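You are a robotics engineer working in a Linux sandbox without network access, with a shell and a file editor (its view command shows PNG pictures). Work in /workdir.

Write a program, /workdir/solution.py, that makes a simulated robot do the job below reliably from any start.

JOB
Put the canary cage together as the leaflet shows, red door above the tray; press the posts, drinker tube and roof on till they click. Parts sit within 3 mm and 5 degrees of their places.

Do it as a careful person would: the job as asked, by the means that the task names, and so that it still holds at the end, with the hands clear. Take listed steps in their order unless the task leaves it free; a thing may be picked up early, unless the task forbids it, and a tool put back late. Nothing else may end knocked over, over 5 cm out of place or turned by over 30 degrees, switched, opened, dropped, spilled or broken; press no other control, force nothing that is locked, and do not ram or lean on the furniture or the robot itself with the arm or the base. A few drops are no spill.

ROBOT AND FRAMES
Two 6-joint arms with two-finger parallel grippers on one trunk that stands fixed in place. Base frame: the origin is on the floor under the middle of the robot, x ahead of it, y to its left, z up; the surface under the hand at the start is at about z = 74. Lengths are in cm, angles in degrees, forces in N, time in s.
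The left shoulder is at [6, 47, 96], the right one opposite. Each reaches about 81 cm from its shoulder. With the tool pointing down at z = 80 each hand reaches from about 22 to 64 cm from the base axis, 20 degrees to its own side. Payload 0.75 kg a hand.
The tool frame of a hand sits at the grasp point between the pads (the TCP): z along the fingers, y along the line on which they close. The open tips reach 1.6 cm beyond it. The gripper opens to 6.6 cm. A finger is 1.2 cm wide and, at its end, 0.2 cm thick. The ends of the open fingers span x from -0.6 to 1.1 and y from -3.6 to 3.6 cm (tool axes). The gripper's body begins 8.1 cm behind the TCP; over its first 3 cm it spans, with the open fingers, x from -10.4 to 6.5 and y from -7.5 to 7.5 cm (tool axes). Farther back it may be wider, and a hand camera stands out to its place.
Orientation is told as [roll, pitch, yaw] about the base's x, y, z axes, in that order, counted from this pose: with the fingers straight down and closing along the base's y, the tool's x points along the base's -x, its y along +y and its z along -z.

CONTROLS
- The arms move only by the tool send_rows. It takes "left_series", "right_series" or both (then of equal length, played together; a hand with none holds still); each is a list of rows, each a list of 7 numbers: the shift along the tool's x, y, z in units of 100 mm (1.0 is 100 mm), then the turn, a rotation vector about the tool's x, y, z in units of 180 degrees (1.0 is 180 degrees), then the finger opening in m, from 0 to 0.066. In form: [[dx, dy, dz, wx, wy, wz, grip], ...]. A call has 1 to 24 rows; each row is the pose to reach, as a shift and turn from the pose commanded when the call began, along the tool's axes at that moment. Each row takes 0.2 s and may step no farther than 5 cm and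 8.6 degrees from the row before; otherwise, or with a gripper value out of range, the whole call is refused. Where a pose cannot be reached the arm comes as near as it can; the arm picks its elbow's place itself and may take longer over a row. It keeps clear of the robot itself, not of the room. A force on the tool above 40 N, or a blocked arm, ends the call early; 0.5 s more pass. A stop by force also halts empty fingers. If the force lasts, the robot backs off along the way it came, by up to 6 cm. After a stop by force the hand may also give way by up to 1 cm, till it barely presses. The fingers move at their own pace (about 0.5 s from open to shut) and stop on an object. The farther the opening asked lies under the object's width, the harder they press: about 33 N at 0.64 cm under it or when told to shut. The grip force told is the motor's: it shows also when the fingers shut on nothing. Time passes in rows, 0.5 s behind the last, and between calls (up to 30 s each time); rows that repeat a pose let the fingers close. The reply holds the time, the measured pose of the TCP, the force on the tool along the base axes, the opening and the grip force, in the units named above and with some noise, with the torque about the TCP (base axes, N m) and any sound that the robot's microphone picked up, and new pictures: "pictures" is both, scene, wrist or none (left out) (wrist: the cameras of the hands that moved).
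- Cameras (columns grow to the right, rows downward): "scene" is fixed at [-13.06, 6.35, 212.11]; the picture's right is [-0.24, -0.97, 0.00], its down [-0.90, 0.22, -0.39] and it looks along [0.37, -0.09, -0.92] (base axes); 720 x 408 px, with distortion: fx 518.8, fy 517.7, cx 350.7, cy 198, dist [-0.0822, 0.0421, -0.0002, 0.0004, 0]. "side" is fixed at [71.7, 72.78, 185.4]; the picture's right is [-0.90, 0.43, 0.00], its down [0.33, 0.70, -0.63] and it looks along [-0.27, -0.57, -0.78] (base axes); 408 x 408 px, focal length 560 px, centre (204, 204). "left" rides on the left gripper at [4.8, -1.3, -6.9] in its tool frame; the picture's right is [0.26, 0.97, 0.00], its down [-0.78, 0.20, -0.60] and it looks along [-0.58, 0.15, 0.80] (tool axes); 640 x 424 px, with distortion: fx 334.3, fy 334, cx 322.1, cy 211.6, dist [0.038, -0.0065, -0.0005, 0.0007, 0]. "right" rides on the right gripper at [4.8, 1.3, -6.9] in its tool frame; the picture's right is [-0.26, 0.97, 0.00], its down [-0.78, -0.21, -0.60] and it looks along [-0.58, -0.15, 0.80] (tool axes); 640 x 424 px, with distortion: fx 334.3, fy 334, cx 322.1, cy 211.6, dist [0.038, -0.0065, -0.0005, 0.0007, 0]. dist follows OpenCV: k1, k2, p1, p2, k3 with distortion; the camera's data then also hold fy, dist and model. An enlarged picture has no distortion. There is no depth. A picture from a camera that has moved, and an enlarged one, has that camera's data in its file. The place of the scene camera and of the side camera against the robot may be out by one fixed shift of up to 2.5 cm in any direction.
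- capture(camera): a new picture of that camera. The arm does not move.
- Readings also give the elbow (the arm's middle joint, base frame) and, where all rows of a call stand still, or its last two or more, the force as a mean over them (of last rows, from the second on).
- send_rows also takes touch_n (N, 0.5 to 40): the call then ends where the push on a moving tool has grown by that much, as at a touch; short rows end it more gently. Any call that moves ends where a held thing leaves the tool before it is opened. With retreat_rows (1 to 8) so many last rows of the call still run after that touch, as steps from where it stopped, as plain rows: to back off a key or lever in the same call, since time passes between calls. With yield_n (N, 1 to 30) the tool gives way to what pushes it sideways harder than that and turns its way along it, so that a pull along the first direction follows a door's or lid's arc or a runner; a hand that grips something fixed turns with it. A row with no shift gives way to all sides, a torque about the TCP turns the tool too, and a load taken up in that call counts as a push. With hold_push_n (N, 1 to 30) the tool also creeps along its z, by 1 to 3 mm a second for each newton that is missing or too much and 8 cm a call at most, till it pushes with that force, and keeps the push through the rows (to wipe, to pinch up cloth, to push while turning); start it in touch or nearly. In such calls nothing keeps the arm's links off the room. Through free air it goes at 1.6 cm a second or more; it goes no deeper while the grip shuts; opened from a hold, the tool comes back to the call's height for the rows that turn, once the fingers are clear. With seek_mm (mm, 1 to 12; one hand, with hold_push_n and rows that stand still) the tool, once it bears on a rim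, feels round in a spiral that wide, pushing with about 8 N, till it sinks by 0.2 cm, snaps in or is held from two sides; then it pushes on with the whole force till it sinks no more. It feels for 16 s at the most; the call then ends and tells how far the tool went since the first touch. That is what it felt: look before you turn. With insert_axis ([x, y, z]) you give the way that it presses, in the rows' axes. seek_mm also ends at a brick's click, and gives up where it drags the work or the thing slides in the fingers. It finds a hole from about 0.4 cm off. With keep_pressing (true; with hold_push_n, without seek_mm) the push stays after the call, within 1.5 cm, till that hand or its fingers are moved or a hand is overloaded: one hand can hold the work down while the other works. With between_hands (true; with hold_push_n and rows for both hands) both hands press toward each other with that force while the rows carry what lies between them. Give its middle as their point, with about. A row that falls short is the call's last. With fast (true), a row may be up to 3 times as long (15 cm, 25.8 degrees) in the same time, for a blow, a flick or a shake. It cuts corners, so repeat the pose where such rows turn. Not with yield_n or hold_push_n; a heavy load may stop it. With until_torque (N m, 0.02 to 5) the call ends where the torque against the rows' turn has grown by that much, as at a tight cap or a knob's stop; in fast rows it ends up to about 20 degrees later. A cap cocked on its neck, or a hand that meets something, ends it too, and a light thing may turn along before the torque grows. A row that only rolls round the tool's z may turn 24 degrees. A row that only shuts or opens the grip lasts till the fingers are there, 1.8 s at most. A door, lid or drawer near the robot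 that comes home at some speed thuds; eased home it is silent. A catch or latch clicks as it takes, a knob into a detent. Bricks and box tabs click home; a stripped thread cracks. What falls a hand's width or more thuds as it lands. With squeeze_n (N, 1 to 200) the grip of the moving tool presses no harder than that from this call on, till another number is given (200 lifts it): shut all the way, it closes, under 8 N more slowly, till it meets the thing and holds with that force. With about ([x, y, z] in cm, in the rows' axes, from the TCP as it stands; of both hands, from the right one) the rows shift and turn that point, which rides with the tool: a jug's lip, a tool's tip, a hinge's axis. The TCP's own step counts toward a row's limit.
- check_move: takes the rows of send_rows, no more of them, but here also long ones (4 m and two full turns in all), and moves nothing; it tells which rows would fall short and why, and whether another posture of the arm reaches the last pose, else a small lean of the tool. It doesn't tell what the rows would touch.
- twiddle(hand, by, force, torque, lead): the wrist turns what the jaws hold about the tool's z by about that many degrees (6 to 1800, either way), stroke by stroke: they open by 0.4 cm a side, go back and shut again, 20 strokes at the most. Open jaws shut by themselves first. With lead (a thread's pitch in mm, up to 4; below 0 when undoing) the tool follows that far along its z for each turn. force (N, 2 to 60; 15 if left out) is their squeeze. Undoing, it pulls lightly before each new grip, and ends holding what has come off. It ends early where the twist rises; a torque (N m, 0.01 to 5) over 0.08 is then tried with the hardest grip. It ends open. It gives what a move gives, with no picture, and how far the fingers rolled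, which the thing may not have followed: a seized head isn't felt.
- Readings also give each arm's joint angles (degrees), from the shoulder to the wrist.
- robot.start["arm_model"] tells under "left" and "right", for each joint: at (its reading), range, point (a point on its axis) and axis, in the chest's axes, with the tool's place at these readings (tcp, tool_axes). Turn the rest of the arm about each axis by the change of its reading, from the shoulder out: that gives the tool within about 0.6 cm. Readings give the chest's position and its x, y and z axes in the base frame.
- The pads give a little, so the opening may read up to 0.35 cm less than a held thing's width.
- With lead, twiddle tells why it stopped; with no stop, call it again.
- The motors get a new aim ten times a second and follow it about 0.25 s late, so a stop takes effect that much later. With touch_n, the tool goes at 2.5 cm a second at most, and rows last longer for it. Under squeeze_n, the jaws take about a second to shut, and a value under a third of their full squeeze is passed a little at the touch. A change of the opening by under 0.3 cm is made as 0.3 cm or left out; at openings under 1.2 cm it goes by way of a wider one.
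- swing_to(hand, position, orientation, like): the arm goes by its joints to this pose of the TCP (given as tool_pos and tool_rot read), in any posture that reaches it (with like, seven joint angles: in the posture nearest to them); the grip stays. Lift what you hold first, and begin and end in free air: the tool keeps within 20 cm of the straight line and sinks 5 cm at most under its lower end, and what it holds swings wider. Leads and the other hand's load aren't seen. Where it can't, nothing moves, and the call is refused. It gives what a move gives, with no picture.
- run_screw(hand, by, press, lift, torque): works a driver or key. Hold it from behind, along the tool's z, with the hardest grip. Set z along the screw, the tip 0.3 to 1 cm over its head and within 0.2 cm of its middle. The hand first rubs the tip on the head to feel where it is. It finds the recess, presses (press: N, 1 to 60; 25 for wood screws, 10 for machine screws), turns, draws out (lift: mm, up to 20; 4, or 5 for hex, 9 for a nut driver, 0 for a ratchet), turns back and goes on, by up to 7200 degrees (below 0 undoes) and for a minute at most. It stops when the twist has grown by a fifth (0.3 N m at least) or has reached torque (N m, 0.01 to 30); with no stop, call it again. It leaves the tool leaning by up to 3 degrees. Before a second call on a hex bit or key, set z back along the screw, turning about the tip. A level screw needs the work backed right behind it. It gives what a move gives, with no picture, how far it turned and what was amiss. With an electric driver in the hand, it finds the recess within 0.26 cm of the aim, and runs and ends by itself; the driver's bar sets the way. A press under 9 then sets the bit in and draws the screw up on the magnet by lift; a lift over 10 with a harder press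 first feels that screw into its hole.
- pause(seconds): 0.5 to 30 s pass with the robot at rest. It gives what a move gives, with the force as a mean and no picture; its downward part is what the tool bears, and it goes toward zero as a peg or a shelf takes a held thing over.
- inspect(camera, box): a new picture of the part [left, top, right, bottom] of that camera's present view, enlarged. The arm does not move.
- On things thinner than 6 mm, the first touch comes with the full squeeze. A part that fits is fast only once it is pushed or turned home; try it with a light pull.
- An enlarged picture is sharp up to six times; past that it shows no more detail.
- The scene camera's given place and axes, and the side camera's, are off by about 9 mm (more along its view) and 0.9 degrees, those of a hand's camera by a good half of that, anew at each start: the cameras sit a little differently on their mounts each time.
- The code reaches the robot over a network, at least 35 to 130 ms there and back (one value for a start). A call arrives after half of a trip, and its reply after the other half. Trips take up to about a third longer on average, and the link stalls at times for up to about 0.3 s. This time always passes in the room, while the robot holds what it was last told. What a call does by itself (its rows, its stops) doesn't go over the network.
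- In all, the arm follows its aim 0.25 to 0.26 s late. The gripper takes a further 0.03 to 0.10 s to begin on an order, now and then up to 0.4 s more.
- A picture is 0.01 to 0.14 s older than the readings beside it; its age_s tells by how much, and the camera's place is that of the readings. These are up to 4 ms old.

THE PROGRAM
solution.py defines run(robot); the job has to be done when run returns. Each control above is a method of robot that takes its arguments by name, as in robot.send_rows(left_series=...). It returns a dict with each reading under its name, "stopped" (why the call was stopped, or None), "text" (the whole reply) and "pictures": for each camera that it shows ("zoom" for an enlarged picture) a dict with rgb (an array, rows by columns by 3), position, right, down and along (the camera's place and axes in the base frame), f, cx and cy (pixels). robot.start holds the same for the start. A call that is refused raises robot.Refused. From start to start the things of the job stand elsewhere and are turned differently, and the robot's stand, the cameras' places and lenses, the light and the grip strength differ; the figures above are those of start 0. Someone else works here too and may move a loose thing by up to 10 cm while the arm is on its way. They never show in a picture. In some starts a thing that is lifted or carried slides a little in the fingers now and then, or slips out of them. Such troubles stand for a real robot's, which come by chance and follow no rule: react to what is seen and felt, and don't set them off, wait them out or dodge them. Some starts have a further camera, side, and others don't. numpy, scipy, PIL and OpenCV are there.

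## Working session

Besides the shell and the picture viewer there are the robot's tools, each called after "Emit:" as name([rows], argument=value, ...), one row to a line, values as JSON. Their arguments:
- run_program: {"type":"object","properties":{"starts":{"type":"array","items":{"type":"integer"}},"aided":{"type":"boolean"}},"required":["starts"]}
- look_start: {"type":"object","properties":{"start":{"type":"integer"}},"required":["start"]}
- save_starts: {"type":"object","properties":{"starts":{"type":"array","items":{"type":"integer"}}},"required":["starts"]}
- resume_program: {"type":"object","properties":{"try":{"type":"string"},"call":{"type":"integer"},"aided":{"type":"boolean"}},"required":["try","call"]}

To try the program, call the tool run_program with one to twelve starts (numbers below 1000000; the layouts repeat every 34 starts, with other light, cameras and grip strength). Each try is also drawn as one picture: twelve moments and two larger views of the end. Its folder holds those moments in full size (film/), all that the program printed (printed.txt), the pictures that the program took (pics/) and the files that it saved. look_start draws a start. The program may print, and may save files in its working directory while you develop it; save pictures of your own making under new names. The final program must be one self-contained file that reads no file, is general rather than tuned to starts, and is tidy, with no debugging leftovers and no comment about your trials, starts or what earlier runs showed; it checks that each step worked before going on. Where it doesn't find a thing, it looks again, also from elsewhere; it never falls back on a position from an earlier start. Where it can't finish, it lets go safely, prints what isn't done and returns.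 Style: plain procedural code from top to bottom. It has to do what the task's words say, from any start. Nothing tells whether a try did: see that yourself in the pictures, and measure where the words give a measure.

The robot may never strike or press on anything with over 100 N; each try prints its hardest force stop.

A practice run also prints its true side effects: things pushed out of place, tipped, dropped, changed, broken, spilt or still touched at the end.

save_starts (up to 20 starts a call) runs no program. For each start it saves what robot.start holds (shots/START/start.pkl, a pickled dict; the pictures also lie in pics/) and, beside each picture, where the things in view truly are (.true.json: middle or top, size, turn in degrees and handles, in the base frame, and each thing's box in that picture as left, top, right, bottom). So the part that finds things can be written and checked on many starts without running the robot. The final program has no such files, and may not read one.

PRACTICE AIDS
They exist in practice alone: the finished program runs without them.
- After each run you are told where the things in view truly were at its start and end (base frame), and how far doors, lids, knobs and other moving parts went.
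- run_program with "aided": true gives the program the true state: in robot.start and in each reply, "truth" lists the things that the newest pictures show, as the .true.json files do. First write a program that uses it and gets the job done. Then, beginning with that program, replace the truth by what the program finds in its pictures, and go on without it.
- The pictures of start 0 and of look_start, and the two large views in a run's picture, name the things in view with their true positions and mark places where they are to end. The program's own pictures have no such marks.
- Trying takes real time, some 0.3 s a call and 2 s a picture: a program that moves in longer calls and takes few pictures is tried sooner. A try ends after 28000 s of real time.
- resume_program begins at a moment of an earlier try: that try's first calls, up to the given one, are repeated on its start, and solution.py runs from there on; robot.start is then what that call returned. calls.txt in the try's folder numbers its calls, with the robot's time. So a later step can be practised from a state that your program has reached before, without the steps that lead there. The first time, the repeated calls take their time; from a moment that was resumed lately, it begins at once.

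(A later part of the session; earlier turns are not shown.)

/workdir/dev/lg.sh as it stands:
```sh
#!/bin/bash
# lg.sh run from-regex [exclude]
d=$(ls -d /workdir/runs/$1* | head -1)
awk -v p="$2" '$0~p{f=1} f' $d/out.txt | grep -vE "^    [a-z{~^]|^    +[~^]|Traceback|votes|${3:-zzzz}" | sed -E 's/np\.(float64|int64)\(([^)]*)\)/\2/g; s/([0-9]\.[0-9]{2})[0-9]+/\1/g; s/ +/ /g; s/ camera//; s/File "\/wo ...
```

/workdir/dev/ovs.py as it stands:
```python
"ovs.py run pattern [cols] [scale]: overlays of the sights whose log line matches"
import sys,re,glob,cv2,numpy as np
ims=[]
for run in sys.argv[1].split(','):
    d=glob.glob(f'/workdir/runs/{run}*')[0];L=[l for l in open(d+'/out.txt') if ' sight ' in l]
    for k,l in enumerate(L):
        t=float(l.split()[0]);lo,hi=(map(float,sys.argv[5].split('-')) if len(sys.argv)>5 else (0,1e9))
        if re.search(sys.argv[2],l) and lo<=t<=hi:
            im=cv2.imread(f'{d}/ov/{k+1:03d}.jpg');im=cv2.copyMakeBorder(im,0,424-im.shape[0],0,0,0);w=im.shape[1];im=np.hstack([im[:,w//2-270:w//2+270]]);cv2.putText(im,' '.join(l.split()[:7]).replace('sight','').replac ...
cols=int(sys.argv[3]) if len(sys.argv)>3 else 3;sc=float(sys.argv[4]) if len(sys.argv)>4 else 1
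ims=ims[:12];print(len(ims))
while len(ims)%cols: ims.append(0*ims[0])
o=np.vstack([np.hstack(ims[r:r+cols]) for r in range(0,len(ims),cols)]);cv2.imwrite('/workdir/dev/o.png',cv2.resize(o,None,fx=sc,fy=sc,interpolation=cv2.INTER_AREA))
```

View /workdir/dev/o.png

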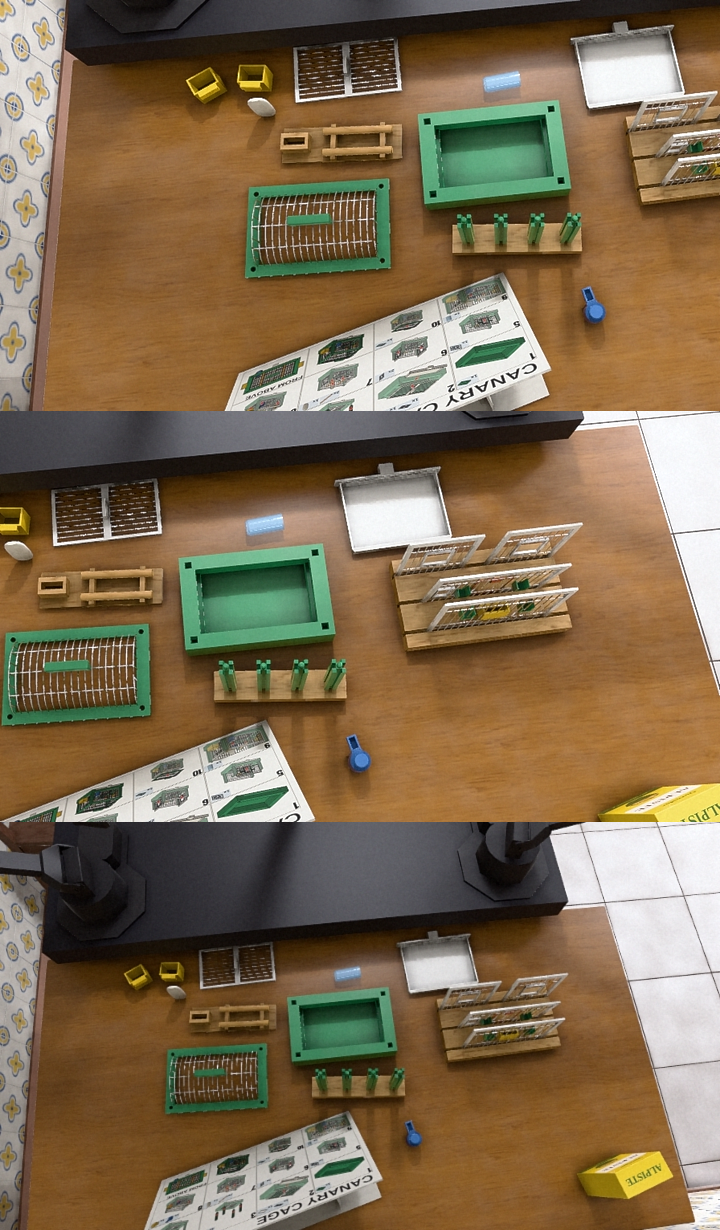

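```bash
cd /workdir/dev; W=150 ./lg.sh 027_start27 "STEP 0" "sight|settle|votes|wider|errors" | head -62; echo ======; W=150 ./lg.sh 027_start18 "STEP 0" "sight|settle|votes|wider|errors|spot scene" | head -70
```

```text
 0.0 STEP 0 ready
 13.7 spot scene base [0.85]
 13.7 spot scene roof [0.71]
 13.7 spot scene post rack [0.83]
 13.7 spot scene tray [0.59]
 13.7 spot scene panel rack [0.61]
 13.7 spot scene grille [0.8]
 13.7 spot scene feeder 1 [0.77]
 13.7 spot scene feeder 2 [0.85]
 13.7 spot scene foot [0.8]
 13.7 spot scene perch rack [0.76]
 13.7 spot scene tube [0.93]
 13.7 spot scene cuttlebone [0.77]
 79.3 == checkpoint s1 cpu 47
 79.3 STEP 1 tray site
 79.3 tray site cost 7.19
 79.3 tray site [42. -9. 74.] -90.00 cage site [34. -4. 74.] -100.0
 79.3 plan foot {'cost': 3.44, 'hand': 'left', 'hold': 0.5, 'stop': array([37. , 27.4, 74. ]), 'new hold': 0.2}
 120.5 measure foot doubt 0.19 {'foot': [True]}
 125.6 grip left foot width 2.86 of 3.00 off [ 0.02 -0.13 -0.05 0.18 0.13 0.33]
 126.8 plan foot {'cost': 2.91, 'hand': 'left', 'hold': 0.0, 'stop': array([37. , 27.4, 74. ]), 'new hold': 0.2}
 141.0 plan tube {'cost': 5.95, 'hand': 'left', 'hold': 1.3, 'stop': array([34. , 31.7, 75.4]), 'new hold': 0.6}
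 164.3 measure tube doubt 0.12 {'tube': [True]}
 170.3 grip left tube width 2.62 of 2.78 off [-0.1 -0.09 -0.08 -0.13 0.16 -0.08]
 171.4 plan tube {'cost': 4.95, 'hand': 'left', 'hold': 0.0, 'stop': array([34. , 31.7, 75.4]), 'new hold': 0.6}
 196.7 plan base {'cost': 0.35, 'hand': 'right', 'hold': 0.3, 'route': 0}
 202.0 measure base doubt 0.17 {'base': [True]}
 206.5 grip right base width 2.18 of 2.20 off [ 0.02 -0.01 -0.11 0.15 0.13 0.17]
 207.7 plan base {'cost': 0.0, 'hand': 'right', 'hold': 0.0, 'route': 0}
 216.8 == checkpoint s2 cpu 118
 216.8 STEP 2 grille
 228.5 spot scene feeder 2 [0.86]
 228.5 plan grille {'cost': 0.63, 'hand': 'right', 'hold': 0.6, 'route': 0}
 236.0 measure grille doubt 0.15 {'grille': []}
 238.5 grip right grille width 0.48 of 0.56 off [-0.07 0.09 -0.08 -0.2 0.1 0.05]
 239.8 plan grille {'cost': 0.0, 'hand': 'right', 'hold': 0.0, 'route': 0}
 239.8 == checkpoint held grille cpu 122
 248.0 measure grille doubt 0.13 {'grille': [True, True], 'base': [False, True]}
 252.0 lead [-0.42 -0.46 4.23] miss [ 0.24 -0.25 -0.39] force [-4.7 -4.7 0. ] width 0.48 ERR [ 0.01 0.06 -0.38] tilt 10
 255.3 lead [0.7 0.66 1.58] miss [-0.2 -0.18 -0.14] force [-2. 0.4 2.1] width 0.48 ERR [ 0.39 0.44 -0.38] tilt 10
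 257.9 lead [ 0.5 0.48 -0.1 ] miss [-0.08 0.25 -0.09] force [0.8 0. 3.3] width 0.48 ERR [ 0.53 0.62 -0.29] tilt 1
 260.4 measure grille doubt 0.08 {'grille': [True, True, True], 'base': [False, True, True]}
 260.4 seated? grille [True, True, True] off 0.23 [-0.11 0.11 -0. 0.11 -0.6 -0.26] ERR [-0.02 0.01 -0. ] tilt 0
 260.4 == checkpoint s3 cpu 131
 260.4 STEP 3 tray
 271.6 spot scene feeder 2 [0.86]
 271.6 plan tray {'cost': 2.70, 'hand': 'left', 'hold': 2.7, 'route': 0}
 279.3 measure tray doubt 0.15 {'tray': []}
 284.3 grip left tray width 0.24 of 0.30 off [ 0.07 0.09 0.16 -0.13 0.15 0.13]
 285.4 plan tray {'cost': 0.0, 'hand': 'left', 'hold': 0.0, 'route': 0}
 285.4 == checkpoint held tray cpu 135
 292.9 lead [ 0. -13.6 0.9] miss [ 0.07 -0.03 -0.39] force [-0.4 -1. 1.4] width 0.22 ERR [-0.2 0.17 -0.11] tilt 1
 292.9 measure tray doubt 0.06 {'tray': [True, True], 'base': [True, True]}
 295.9 lead [ 0. -13.1 0.17] miss [-0.02 -0.02 -0.22] force [-3.1 8.1 2.2] width 0.22 ERR [ 0.01 -0.03 0. ] tilt 1
 301.4 lead [ 0. -11. 0.15] miss [-0.15 -0.2 0.08] force [-4.3 8.7 0.6] width 0.22 ERR [-0.02 0.3 -0.01] tilt 1
 303.2 lead [ 0. -8.2 -0.15] miss [-0.15 0.02 0.25] force [-5. 7.6 1.2] width 0.22 ERR [-0.03 0.32 0.03] tilt 0
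 316.1 measure base doubt 0.28 {'base': [True]}
 322.7 pushed tray [-0.12 -0.2 0.22] [-5. -4.1 3.6]
 337.6 measure tray doubt 0.28 {'tray': [False, False, False, False], 'base': [True, True, True, True]}
 337.6 seated? tray [False, False, False, False] off 0.10 [ 0. -0.1 0. -0. 0. -0. ] ERR [-0.02 3.3 -0.05] tilt 0
 345.7 measure tray doubt 0.21 {'tray': [False, False, False, True], 'base': [True, True, True, True]}
 345.7 seated? tray [False, False, False, True] off 3.45 [ 0.02 -3.17 -0.21 0.56 0.4 1.56] ERR [ 0.01 0.22 -0.26] tilt 0
======
 0.0 STEP 0 ready
 85.5 == checkpoint s1 cpu 43
 85.5 STEP 1 tray site
 85.5 tray site cost 5.95
 85.5 tray site [39. -3. 74.] -149.99 cage site [34. -2. 74.] -90.0
 85.5 plan foot {'cost': 3.20, 'hand': 'left', 'hold': 0.2, 'stop': array([47.3, 19.1, 74. ]), 'new hold': 0.2}
 128.3 measure foot doubt 0.21 {'foot': [True]}
 133.2 grip left foot width 2.84 of 3.00 off [-0.01 -0.05 0.01 0.03 0.1 -0.05]
 134.3 plan foot {'cost': 2.96, 'hand': 'left', 'hold': 0.0, 'stop': array([47.3, 19.1, 74. ]), 'new hold': 0.2}
 144.2 plan base {'cost': 0.41, 'hand': 'right', 'hold': 0.4, 'route': 0}
 149.7 measure base doubt 0.26 {'base': [True]}
 154.4 grip right base width 2.15 of 2.20 off [-0.04 0.02 -0. 0.04 -0.26 0.13]
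 155.6 plan base {'cost': 0.0, 'hand': 'right', 'hold': 0.0, 'route': 0}
 166.6 == checkpoint s2 cpu 91
 166.6 STEP 2 grille
 166.6 plan grille {'cost': 0.63, 'hand': 'right', 'hold': 0.6, 'route': 1}
 173.0 measure grille doubt 0.15 {'grille': []}
 175.5 grip right grille width 0.49 of 0.56 off [ 0.04 0.02 0.03 -0.07 0.12 0.02]
 176.7 plan grille {'cost': 0.0, 'hand': 'right', 'hold': 0.0, 'route': 1}
 176.7 == checkpoint held grille cpu 93
 181.5 measure grille doubt 0.12 {'grille': [], 'base': []}
 182.9 lead [-0.42 -0.46 4.23] miss [-0.13 -0.01 -0.02] force [1.7 1.6 2. ] width 0.49 ERR [-0.03 0.03 0.09] tilt 10
 185.7 lead [0.7 0.66 1.58] miss [-0.12 -0.06 0.13] force [1.3 2.7 1.8] width 0.49 ERR [0.61 0.45 0.09] tilt 10
 188.2 lead [ 0.58 0.6 -0.1 ] miss [-0.05 0.08 0.16] force [-6.8 -7.3 2.7] width 0.49 ERR [0.58 0.76 0.06] tilt 0
 191.6 measure grille doubt 0.14 {'grille': [True], 'base': [True]}
 191.6 seated? grille [True] off 0.12 [-0.04 0.01 0.06 -0. 0.26 0.2 ] ERR [-0.04 0.01 0.06] tilt 0
 191.6 == checkpoint s3 cpu 96
 191.6 STEP 3 tray
 206.4 plan tray {'cost': 1.45, 'hand': 'left', 'hold': 1.5, 'route': 0}
 213.5 measure tray doubt 0.15 {'tray': []}
 216.8 grip left tray width 0.59 of 0.60 off [ 0.05 0.05 0. 0.04 -0.09 -0.11]
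 218.8 left stopped: ['chest axes: [[1.0, 0.0, 0.0], [0.0, 1.0, 0.0], [0.0, 0.0, 1.0]]', 'stopped in row 3 (left hand): the held thing left the tool; 
 220.3 == checkpoint trouble cpu 100
tray: the tray has slipped out of the fingers; trying again
 234.0 plan tray {'cost': 1.49, 'hand': 'left', 'hold': 1.5, 'route': 0}
 244.1 measure tray doubt 0.15 {'tray': []}
 246.6 grip left tray width 0.59 of 0.60 off [-0.01 0.09 -0.11 -0.13 -0.25 -0.15]
 247.8 plan tray {'cost': 0.0, 'hand': 'left', 'hold': 0.0, 'route': 0}
 247.8 == checkpoint held tray cpu 106
 253.6 lead [ 0. -13.6 0.9] miss [ 0.16 0.07 -0.02] force [-3. 4.1 1. ] width 0.59 ERR [-0.03 0.02 -0.08] tilt 1
 253.6 measure tray doubt 0.07 {'tray': [True, True], 'base': [True, True]}
 256.6 lead [ 0. -13.1 0.17] miss [-0.1 0.03 -0.06] force [-1.9 3.6 0.7] width 0.59 ERR [-0.13 -0.02 -0.12] tilt 0
 261.5 lead [ 0. -11. 0.15] miss [-0.08 -0.07 0.07] force [-1.6 6.4 0.4] width 0.59 ERR [-0.05 0.1 -0.12] tilt 1
 263.0 lead [ 0. -8.2 -0.15] miss [-0.08 0.1 0.29] force [-3.1 5.9 1.5] width 0.59 ERR [-0.13 0.12 -0.05] tilt 0
 268.7 measure base doubt 0.15 {'base': [True]}
 274.5 pushed tray [-0.11 0.04 0.22] [-5.1 9.1 5. ]
 277.1 measure tray doubt 0.09 {'tray': [True], 'base': [True]}
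 277.1 seated? tray [True] off 0.13 [-0.07 -0.06 0. -0.04 -0.01 -0.23] ERR [-0.05 -0.04 -0.06] tilt 0
 277.1 == checkpoint s4 cpu 112
 277.1 STEP 4 cage site
 277.1 plan tube {'cost': 6.74, 'hand': 'right', 'hold': 2.5, 'stop': array([ 39. , -25.1, 75.4]), 'new hold': 0.6}
 306.3 measure tube doubt 0.13 {'tube': []}
 310.4 grip right tube width 2.61 of 2.78 off [-0.03 -0.03 0.11 -0.1 0.02 -0.06]
 311.5 plan tube {'cost': 4.24, 'hand': 'right', 'hold': 0.0, 'stop': array([ 39. , -25.1, 75.4]), 'new hold': 0.6}
 328.4 plan base {'cost': 0.35, 'hand': 'left', 'hold': 0.3, 'route': 0}
 335.4 measure base doubt 0.13 {'base': []}
 338.0 grip left base width 2.15 of 2.20 off [ 0.01 -0.07 0.04 -0.16 -0.04 -0.11]
 339.1 plan base {'cost': 0.0, 'hand': 'left', 'hold': 0.0, 'route': 0}
 342.9 left stopped: ['chest axes: [[1.0, 0.0, 0.0], [0.0, 1.0, 0.0], [0.0, 0.0, 1.0]]', 'stopped in row 9 (left hand): the held thing left the tool; 
 344.5 == checkpoint trouble cpu 137
cage site: the base has slipped out of the fingers; trying again
 364.1 spot right base [0.48]
 364.1 plan base {'cost': 0.35, 'hand': 'right', 'hold': 0.3, 'route': 0}
 382.5 measure base doubt 0.13 {'base': []}
 386.6 grip right base width 2.15 of 2.20 off [ 0. -0.18 0.01 0. 0.06 0.37]
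 387.7 plan base {'cost': 0.0, 'hand': 'right', 'hold': 0.0, 'route': 0}
 400.9 plan feeder 1 {'cost': 3.29, 'hand': 'right', 'hold': 0.3, 'stop': array([34. , -6.2, 76.9]), 'new hold': 0.5}
 411.0 measure feeder 1 doubt 0.12 {'feeder 1': []}
 416.4 grip right feeder 1 width 4.29 of 4.40 off [ 0.01 0.02 -0.04 -0.16 -0.2 0.08]
 417.5 plan feeder 1 {'cost': 2.93, 'hand': 'right', 'hold': 0.0, 'stop': array([34. , -6.2, 76.9]), 'new hold': 0.5}
```

View /workdir/runs/027_start27/film.png

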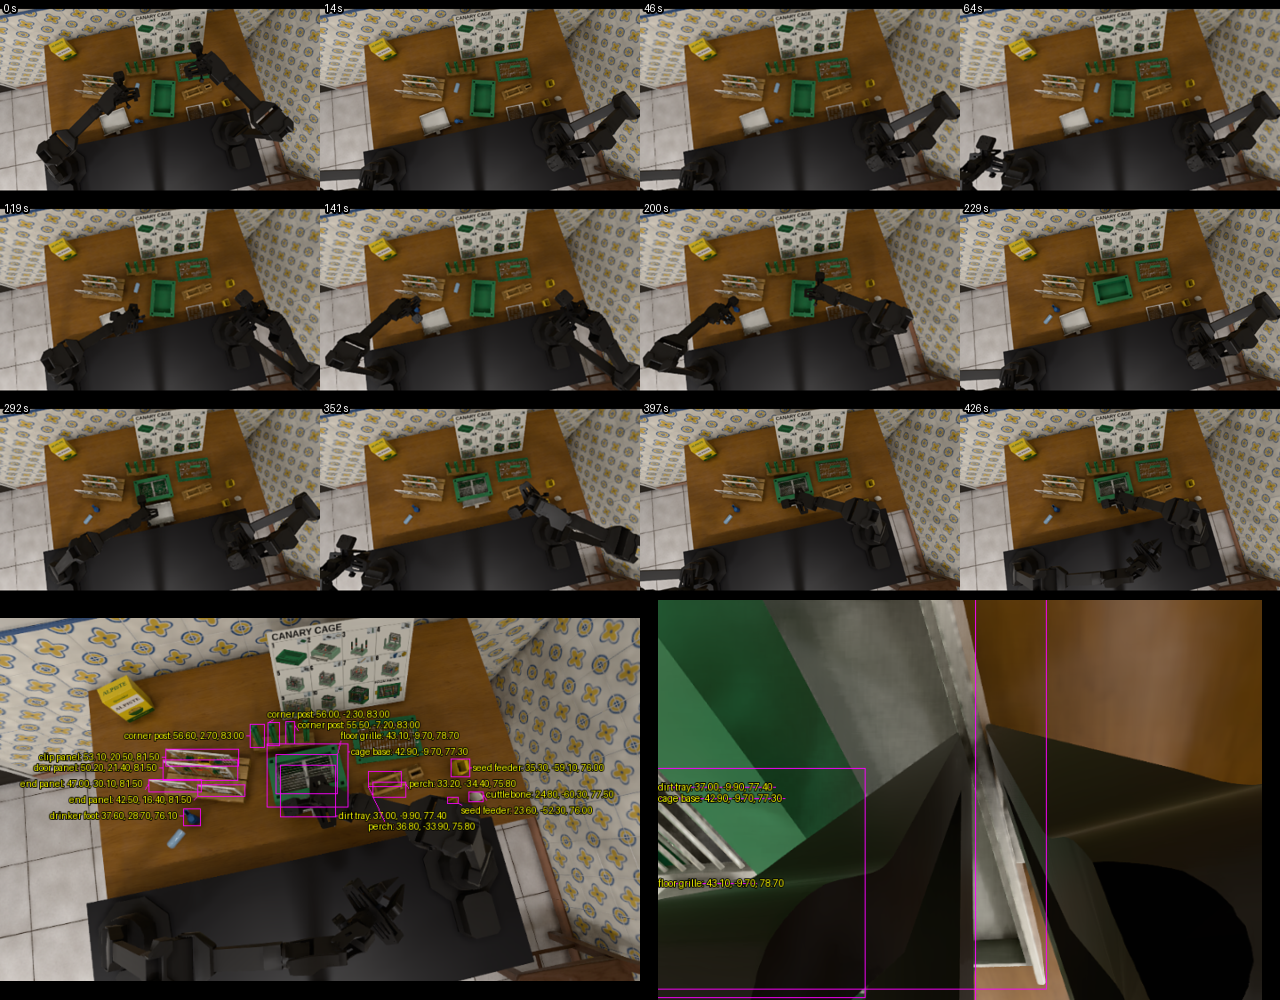

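```bash
cd /workdir/dev; W=170 ./lg.sh 027_start27 "301.4" "settle|votes|errors" | head -40; python ovs.py 027_start27 "base|tray" 3 0.8 303-347; grep -n "def tray_s" -A14 src/b_shapes.py;  grep -n "def base_s" -A16 src/b_shapes.py
```

```text
 301.4 lead [ 0. -11. 0.15] miss [-0.15 -0.2 0.08] force [-4.3 8.7 0.6] width 0.22 ERR [-0.02 0.3 -0.01] tilt 1
 303.2 lead [ 0. -8.2 -0.15] miss [-0.15 0.02 0.25] force [-5. 7.6 1.2] width 0.22 ERR [-0.03 0.32 0.03] tilt 0
 316.1 sight scene base: share 0.67 d2 8.5 [-0.1 0.26 0.14 -0.01 0. -1.23]
 316.1 measure base doubt 0.28 {'base': [True]}
 322.7 pushed tray [-0.12 -0.2 0.22] [-5. -4.1 3.6]
 325.2 sight left base: share 0.83 d2 3.9 [-0.14 0.95 -0.27 -0.01 0.32 0.8 ]
 325.2 wider tray: share 0.27 -> 0.28 d2 1
 325.2 sight left tray: share 0.27 d2 0.6 [-0.03 -0.02 0. 0.21 0.04 0.17]
 325.2 sight scene base: share 0.82 d2 4.2 [-0.26 0.5 0.1 0.01 0.02 0.32]
 325.2 wider tray: share 0.17 -> 0.19 d2 9
 325.2 sight scene tray: share 0.17 d2 9.0 [ 0.23 0.1 0.17 0.1 -0.06 0.14]
 332.6 sight right base: share 0.74 d2 1.5 [-0.02 0.08 -0.2 -0.05 -0.05 -0.02]
 332.6 wider tray: share 0.28 -> 0.28 d2 23
 332.6 sight right tray: share 0.28 d2 22.5 [ 0.23 -0.98 0.04 -0. 0.01 -0.01]
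 337.6 sight right base: share 0.84 d2 0.6 [ 0.07 0.11 0.09 0.13 -0.2 -0.04]
 337.6 wider tray: share 0.30 -> 0.31 d2 11
 337.6 sight right tray: share 0.30 d2 10.8 [ 0.08 0.01 -0.24 -0.79 -0.13 -0.11]
 337.6 measure tray doubt 0.28 {'tray': [False, False, False, False], 'base': [True, True, True, True]}
 337.6 seated? tray [False, False, False, False] off 0.10 [ 0. -0.1 0. -0. 0. -0. ] ERR [-0.02 3.3 -0.05] tilt 0
 337.6 sight right base: share 0.80 d2 19.0 [-0.04 -0.08 -0.06 -0.09 -0. -0.08]
 337.6 wider tray: share 0.34 -> 0.34 d2 8
 337.6 sight right tray: share 0.34 d2 8.4 [ 0.23 0.1 0.72 6.72 -0.13 -0.16]
 337.6 sight left base: share 0.87 d2 11.7 [0.08 0.06 0.05 0.06 0.03 0.02]
 337.6 wider tray: share 0.32 -> 0.37 d2 0
 337.6 sight left tray: share 0.32 d2 0.2 [ 0.08 -0.01 0.05 0.47 0.77 0.77]
 337.6 sight scene base: share 0.76 d2 0.1 [ 0. -0.01 0.06 -0. 0.01 -0.02]
 337.6 wider tray: share 0.24 -> 0.24 d2 8
 337.6 sight scene tray: share 0.24 d2 7.8 [-0.38 0.62 0.42 6.48 1.72 0.62]
 345.7 sight right base: share 0.93 d2 1.0 [ 0. 0.02 0.11 0.2 -0.2 0.09]
 345.7 wider tray: share 0.39 -> 0.73 d2 10
 345.7 sight right tray: share 0.73 d2 11.7 [ 0.02 -3.09 -0.2 0.56 0.41 1.56]
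 345.7 measure tray doubt 0.21 {'tray': [False, False, False, True], 'base': [True, True, True, True]}
 345.7 seated? tray [False, False, False, True] off 3.45 [ 0.02 -3.17 -0.21 0.56 0.4 1.56] ERR [ 0.01 0.22 -0.26] tilt 0
 345.7 == checkpoint trouble cpu 154
tray: the tray is not in its place; trying again
 355.0 sight scene base: share 0.79 d2 0.1 [ 0. -0. 0.03 -0. 0. -0. ]
 355.0 sight scene roof: share 0.83 d2 0.0 [-0. -0. -0. -0. 0.01 0.01]
 355.0 sight scene feeder 1: share 0.75 d2 0.3 [-0.04 0.11 -0.21 0.12 -0.02 -0.01]
 355.0 sight scene feeder 2: share 0.70 d2 0.7 [-0. 0.01 0.07 -0.08 0.01 -0.02]
 355.0 sight scene foot: share 0.71 d2 0.1 [-0. 0. -0.03 0.02 0.01 0.05]
12
20:def tray_shape():
21-    nose = solid([(x, 6.8, z) for x in (-8.3, 8.3) for z in (0, 1.5)] + [(x, 7.4, z) for x in (-8.05, 8.05) for z in (0.15, 1.35)], WHITE)
22-    return make_shape([box((-8.3, 8.3), (-5, 6.8), (0, 0.2), WHITE), box((-9, 9), (-5.4, -5), (0, 2), WHITE), nose,
23-                       box((-1.2, 1.2), (-7.4, -5.4), (0.3, 1.7), WHITE), box((-8.3, 8.3), (-5, -4.8), (0, 1.5), WHITE),
24-                       *mirrored([box((8, 8.3), (-5, 6.8), (0, 1.5), WHITE)])])
25-
26-
27-def post_solids():
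28-    """The post's frame lies at the top of its peg."""
29-    rib = taper([(z, (gap, 0.9), (gap, 0.9)) for z, gap in ((0, 0.25), (13.6, 0.25), (14.1, 0.4))], GREEN)
30-    return [box((-0.4, 0.4), (-0.4, 0.4), (0, 14.1), GREEN), rod([(14.1, 0.35), (15.05, 0.35), (15.2, 0.2)], GREEN, sides=12),
31-            *mirrored(mirrored([rib]), 1)]
32-
33-
34-def post_shape():
6:def base_shape():
7-    ends = [box((8.42, 11.4), (-7.4, 7.4), (0.3, 2.6), GREEN), box((9, 9.48), (-7.4, 7.4), (2.6, 4.6), GREEN),
8-            box((10.52, 11.4), (-7.4, 7.4), (2.6, 4.6), GREEN)]
9-    ends += [box((9.48, 10.52), ys, (2.6, 4.6), GREEN) for ys in ((-7.4, -6.52), (-5.48, 5.48), (6.52, 7.4))]
10-    return make_shape([box((-11.4, 11.4), (-7.4, 7.4), (0.03, 0.3), GREEN), box((-9, 9), (5.2, 7.4), (0.3, 4.6), GREEN),
11-                       box((-9, 9), (-7.4, -5.2), (2.1, 4.6), GREEN), *mirrored(ends)])
12-
13-
14-def grille_shape():
15-    rim = mirrored([box((8.3, 8.9), (-5.1, 5.1), (0, 0.4), WHITE)]) + mirrored([box((-8.9, 8.9), (4.6, 5.1), (0, 0.4), WHITE)], 1)
16-    return make_shape([box((-0.6, 0.6), (-5.1, 5.1), (0, 0.4), WHITE), box((-0.28, 0.28), (-1.58, 1.58), (0.4, 2.2), WHITE), *rim],
17-                      unseen=[box((-8.3, 8.3), (-4.6, 4.6), (0.1, 0.3), WHITE)])
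18-
19-
20-def tray_shape():
21-    nose = solid([(x, 6.8, z) for x in (-8.3, 8.3) for z in (0, 1.5)] + [(x, 7.4, z) for x in (-8.05, 8.05) for z in (0.15, 1.35)], WHITE)
22-    return make_shape([box((-8.3, 8.3), (-5, 6.8), (0, 0.2), WHITE), box((-9, 9), (-5.4, -5), (0, 2), WHITE), nose,
```

View /workdir/dev/o.png

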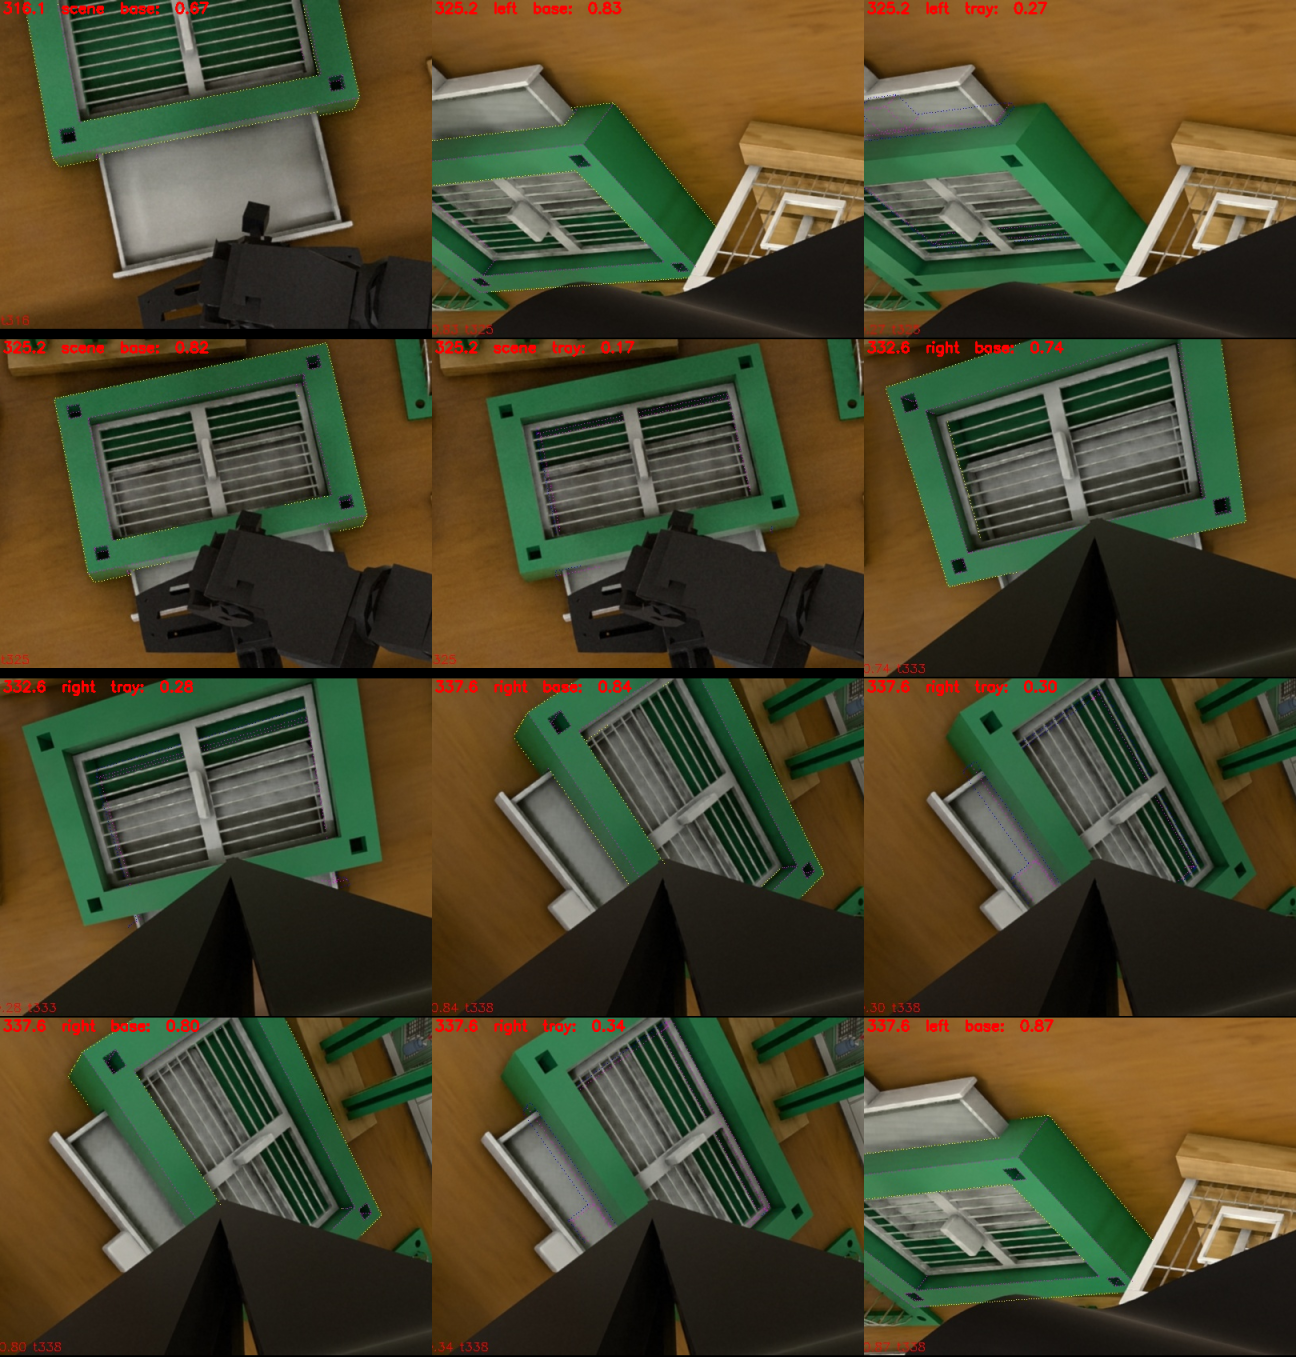

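```bash
cd /workdir/dev; grep -l "left the tool" ../runs/*/out.txt; grep -H "left the tool" ../runs/*/out.txt | sed -E 's/.*runs.([^/]*).out.txt: *([0-9.]+) (left|right).*stopped in row/\1 \2 \3 row/' | cut -c1-200; for s in 15 25 18; do echo == $s; W=170 ./lg.sh 027_start$s "STEP 9" "settle|votes|errors|sight scene|wider" | head -16; done; grep -n "def panel" -A32 src/b_shapes.py; grep -n "RACKED" -B12 -A8 src/b_shapes.py | tail -50
```

```text
../runs/027_start0/out.txt
../runs/027_start15/out.txt
../runs/027_start18/out.txt
../runs/027_start25/out.txt
027_start0 314.6 left row 1 (left hand): the held thing left the tool; the commanded pose is now the measured one']
027_start15 540.5 left row 14 (left hand): the held thing left the tool; the commanded pose is now the measured one']
027_start18 218.8 left row 3 (left hand): the held thing left the tool; the commanded pose is now the measured one']
027_start18 342.9 left row 9 (left hand): the held thing left the tool; the commanded pose is now the measured one']
027_start25 615.2 left row 13 (left hand): the held thing left the tool; the commanded pose is now the measured one']
== 15
 522.3 STEP 9 clip panel
 522.3 plan clip panel {'cost': 11.31, 'hand': 'left', 'hold': 11.3, 'route': 0}
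 531.3 sight left clip panel: share 0.70 d2 0.5 [-0.03 0.08 -0.14 0.25 -0.22 -0.19]
 533.1 sight left clip panel: share 0.64 d2 0.9 [-0. 0.09 -0.02 0.08 -0.02 -0.11]
 533.1 measure clip panel doubt 0.11 {'clip panel': [True]}
 536.8 grip left clip panel width 0.97 of 0.85 off [-0.05 -0.07 -0.12 0.24 -0.15 0.04]
 540.5 left stopped: ['chest axes: [[1.0, 0.0, 0.0], [0.0, 1.0, 0.0], [0.0, 0.0, 1.0]]', 'stopped in row 14 (left hand): the held thing left the tool; the commanded pose 
 542.1 == checkpoint trouble cpu 185
clip panel: the clip panel has slipped out of the fingers; trying again
 559.0 spot scene clip panel [0.54]
 559.0 plan clip panel {'cost': inf}
 559.0 == checkpoint trouble cpu 191
clip panel: the arms can't bring the clip panel to its place; trying again
 569.5 plan clip panel {'cost': inf}
 569.5 == checkpoint trouble cpu 192
clip panel: the arms can't bring the clip panel to its place; trying again
== 25
 600.7 STEP 9 clip panel
 600.7 plan clip panel {'cost': 14.24, 'hand': 'left', 'hold': 14.0, 'route': 0}
 606.4 sight left clip panel: share 0.76 d2 0.3 [ 0.02 -0.05 -0.09 -0.06 -0.03 0. ]
 608.1 sight left clip panel: share 0.68 d2 0.7 [ 0.01 0.01 -0.12 0.13 0.02 -0.06]
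 608.1 measure clip panel doubt 0.11 {'clip panel': [True]}
 611.6 grip left clip panel width 1.12 of 0.85 off [ 0.1 0.06 0.05 0.07 0. -0.31]
 615.2 left stopped: ['chest axes: [[1.0, 0.0, 0.0], [0.0, 1.0, 0.0], [0.0, 0.0, 1.0]]', 'stopped in row 13 (left hand): the held thing left the tool; the commanded pose 
 616.8 == checkpoint trouble cpu 185
clip panel: the clip panel has slipped out of the fingers; trying again
 633.8 spot scene clip panel [0.27, 0.28, 0.27, 0.27]
 647.6 spot left clip panel [0.43]
 647.6 sight left clip panel: share 0.43 d2 4.2 [ 0.01 0.83 0.04 0.72 -0.11 0.18]
 647.6 plan clip panel {'cost': inf}
 647.6 == checkpoint trouble cpu 198
clip panel: the arms can't bring the clip panel to its place; trying again
 657.9 plan clip panel {'cost': inf}
== 18
 647.1 STEP 9 clip panel
 647.1 plan clip panel {'cost': 19.83, 'hand': 'left', 'hold': 17.8, 'route': 0}
 655.5 sight left clip panel: share 0.70 d2 0.2 [ 0.07 0.12 -0.12 0.13 -0.05 -0.05]
 657.1 sight left clip panel: share 0.67 d2 0.5 [-0.02 0.07 -0.05 0.09 0.04 -0.04]
 657.1 measure clip panel doubt 0.13 {'clip panel': [True]}
 660.6 grip left clip panel width 1.12 of 0.85 off [-0.14 0.01 0.05 0.1 -0.41 0.16]
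 665.5 sight left clip panel: share 0.52 d2 1.5 [ 0.28 0.01 -0.34 0.4 -0.91 0.72]
 665.5 plan clip panel {'cost': inf}
 665.5 == checkpoint trouble cpu 224
clip panel: the arms can't bring the clip panel to its place; trying again
 671.0 plan clip panel {'cost': inf}
 671.0 == checkpoint trouble cpu 226
clip panel: the arms can't bring the clip panel to its place; trying again
 671.0 plan clip panel {'cost': inf}
 671.0 == checkpoint trouble cpu 227
clip panel: the arms can't bring the clip panel to its place; trying again
39:def panel_frame(half):
40-    wedge = taper([(0, (0.25 - half, half - 0.25), (-0.06, 0.06)), (0.4, (-half, half), (-0.2, 0.2)), (1, (-half, half), (-0.2, 0.2))], WHITE)
41-    return [wedge, box((-half, half), (-0.2, 0.2), (12.7, 13.9), WHITE), *mirrored([box((half - 0.8, half), (-0.2, 0.2), (1, 12.7), WHITE)])]
42-
43-
44-def window(left, right, sill, top):
45-    return [box(xs, (-0.2, 0.2), zs, WHITE) for xs, zs in (
46-        ((left - 0.3, right + 0.3), (sill - 0.8, sill)), ((left - 0.3, right + 0.3), (top, top + 0.3)),
47-        ((left - 0.3, left), (sill, top)), ((right, right + 0.3), (sill, top)))]
48-
49-
50-def wires(half, left=0.0, right=0.0, sill=5.0, top=5.0):
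51-    spans = [((-half, left), (1, 12.7)), ((right, half), (1, 12.7)), ((-half, half), (1, sill)), ((-half, half), (top, 12.7))]
52-    return [box(xs, (-0.08, 0.08), zs, WIRE) for xs, zs in spans]
53-
54-
55-def cradles():
56-    cheek = taper([(z, (inner, 0.95), (-0.1, 1.2)) for z, inner in ((6.4, 0.65), (7.5, 0.65), (7.9, 0.87))], GREEN)
57-    return mirrored(moved([box((-0.95, 0.95), (-0.1, 1.2), (6, 6.4), GREEN), *mirrored([cheek])], shift(4.5)))
58-
59-
60-def clip_panel_shape():
61-    clip = [box((-2, 2), (-0.2, 1.7), (4.4, 4.7), YELLOW), box((-2, 2), (-0.2, 0.2), (4.7, 7), YELLOW),
62-            box((-2, 2), (1.4, 1.7), (4.7, 7), YELLOW), *mirrored([box((1.7, 2), (0.2, 1.4), (4.7, 7), YELLOW)])]
63-    return make_shape([*panel_frame(9.5), *cradles(), *clip], unseen=wires(8.7))
64-
65-
66-def door_panel_shape():
67-    door = [box((-0.7, 0.7), (-0.4, 0), (8.9, 9.9), RED), box((-2.75, 2.75), (-0.25, -0.1), (9.7, 9.85), RED),
68-            *mirrored([box((2.6, 2.75), (-0.25, -0.1), (1.2, 9.7), RED)])]
69-    return make_shape([*panel_frame(9.5), *cradles(), *door, *window(6.18, 8.18, 4.5, 8.2)], unseen=wires(8.7, 6.18, 8.18, 4.5, 8.2))
70-
71-
--
117:def panel_rack_shape():
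118-    blocks = [box((-13.05, 13.05), ys, (0.6, 2.5), WOOD) for ys in ((0.26, 4.6), (5.1, 7.25))]
119-    return make_shape([box((-13.05, 13.05), (-7.25, 7.25), (0, 0.6), WOOD), *mirrored(blocks, 1)], 0.4)
120-
121-
122-def post_rack_shape():
123-    return make_shape([box((-2.2, 2.2), (-10, 10), (0, 2.3), WOOD)], 0.4)
124-
125-
126-def tube_shape():
127-    return make_shape([rod([(0, 1.39), (5.65, 1.39), (6.12, 1.1)], PALE, sides=24)], 0.15)
128-
129-
130-SHAPES = {"base": base_shape(), "grille": grille_shape(), "tray": tray_shape(), "post": post_shape(),
131-          "clip panel": clip_panel_shape(), "door panel": door_panel_shape(), "end panel": end_panel_shape(),
132-          "perch": make_shape([perch_solid()], 0.15), "cuttlebone": cuttlebone_shape(), "foot": foot_shape(),
133-          "feeder": feeder_shape(), "tube": tube_shape(), "roof": roof_shape(), "post rack": post_rack_shape(),
134-          "panel rack": panel_rack_shape(), "perch rack": make_shape(perch_rack_solids())}
135-
136-RACKED = {
137-    "post rack": {f"post {k + 1}": shift(0, 5 * k - 7.5, 2.3) for k in range(4)},
138-    "panel rack": {"end panel 1": shift(-7.2, -4.85, 0.6) @ turn("x", 2), "end panel 2": shift(7.2, -4.85, 0.6) @ turn("x", 2),
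139-                   "door panel": shift(0, 0, 0.6) @ turn("x", -1.8),
140-                   "clip panel": shift(0, 4.85, 0.6) @ turn("z", 180) @ turn("x", -3)},
141-    "perch rack": {"perch 1": shift(-1.8, 0, 1.8), "perch 2": shift(1.8, 0, 1.8)}}
142-
143-
144-def kind_of(name):
145-    return name.rstrip(" 1234")
124-
125-
126-def tube_shape():
127-    return make_shape([rod([(0, 1.39), (5.65, 1.39), (6.12, 1.1)], PALE, sides=24)], 0.15)
128-
129-
130-SHAPES = {"base": base_shape(), "grille": grille_shape(), "tray": tray_shape(), "post": post_shape(),
131-          "clip panel": clip_panel_shape(), "door panel": door_panel_shape(), "end panel": end_panel_shape(),
132-          "perch": make_shape([perch_solid()], 0.15), "cuttlebone": cuttlebone_shape(), "foot": foot_shape(),
133-          "feeder": feeder_shape(), "tube": tube_shape(), "roof": roof_shape(), "post rack": post_rack_shape(),
134-          "panel rack": panel_rack_shape(), "perch rack": make_shape(perch_rack_solids())}
135-
136:RACKED = {
137-    "post rack": {f"post {k + 1}": shift(0, 5 * k - 7.5, 2.3) for k in range(4)},
138-    "panel rack": {"end panel 1": shift(-7.2, -4.85, 0.6) @ turn("x", 2), "end panel 2": shift(7.2, -4.85, 0.6) @ turn("x", 2),
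139-                   "door panel": shift(0, 0, 0.6) @ turn("x", -1.8),
140-                   "clip panel": shift(0, 4.85, 0.6) @ turn("z", 180) @ turn("x", -3)},
141-    "perch rack": {"perch 1": shift(-1.8, 0, 1.8), "perch 2": shift(1.8, 0, 1.8)}}
142-
143-
144-def kind_of(name):
```

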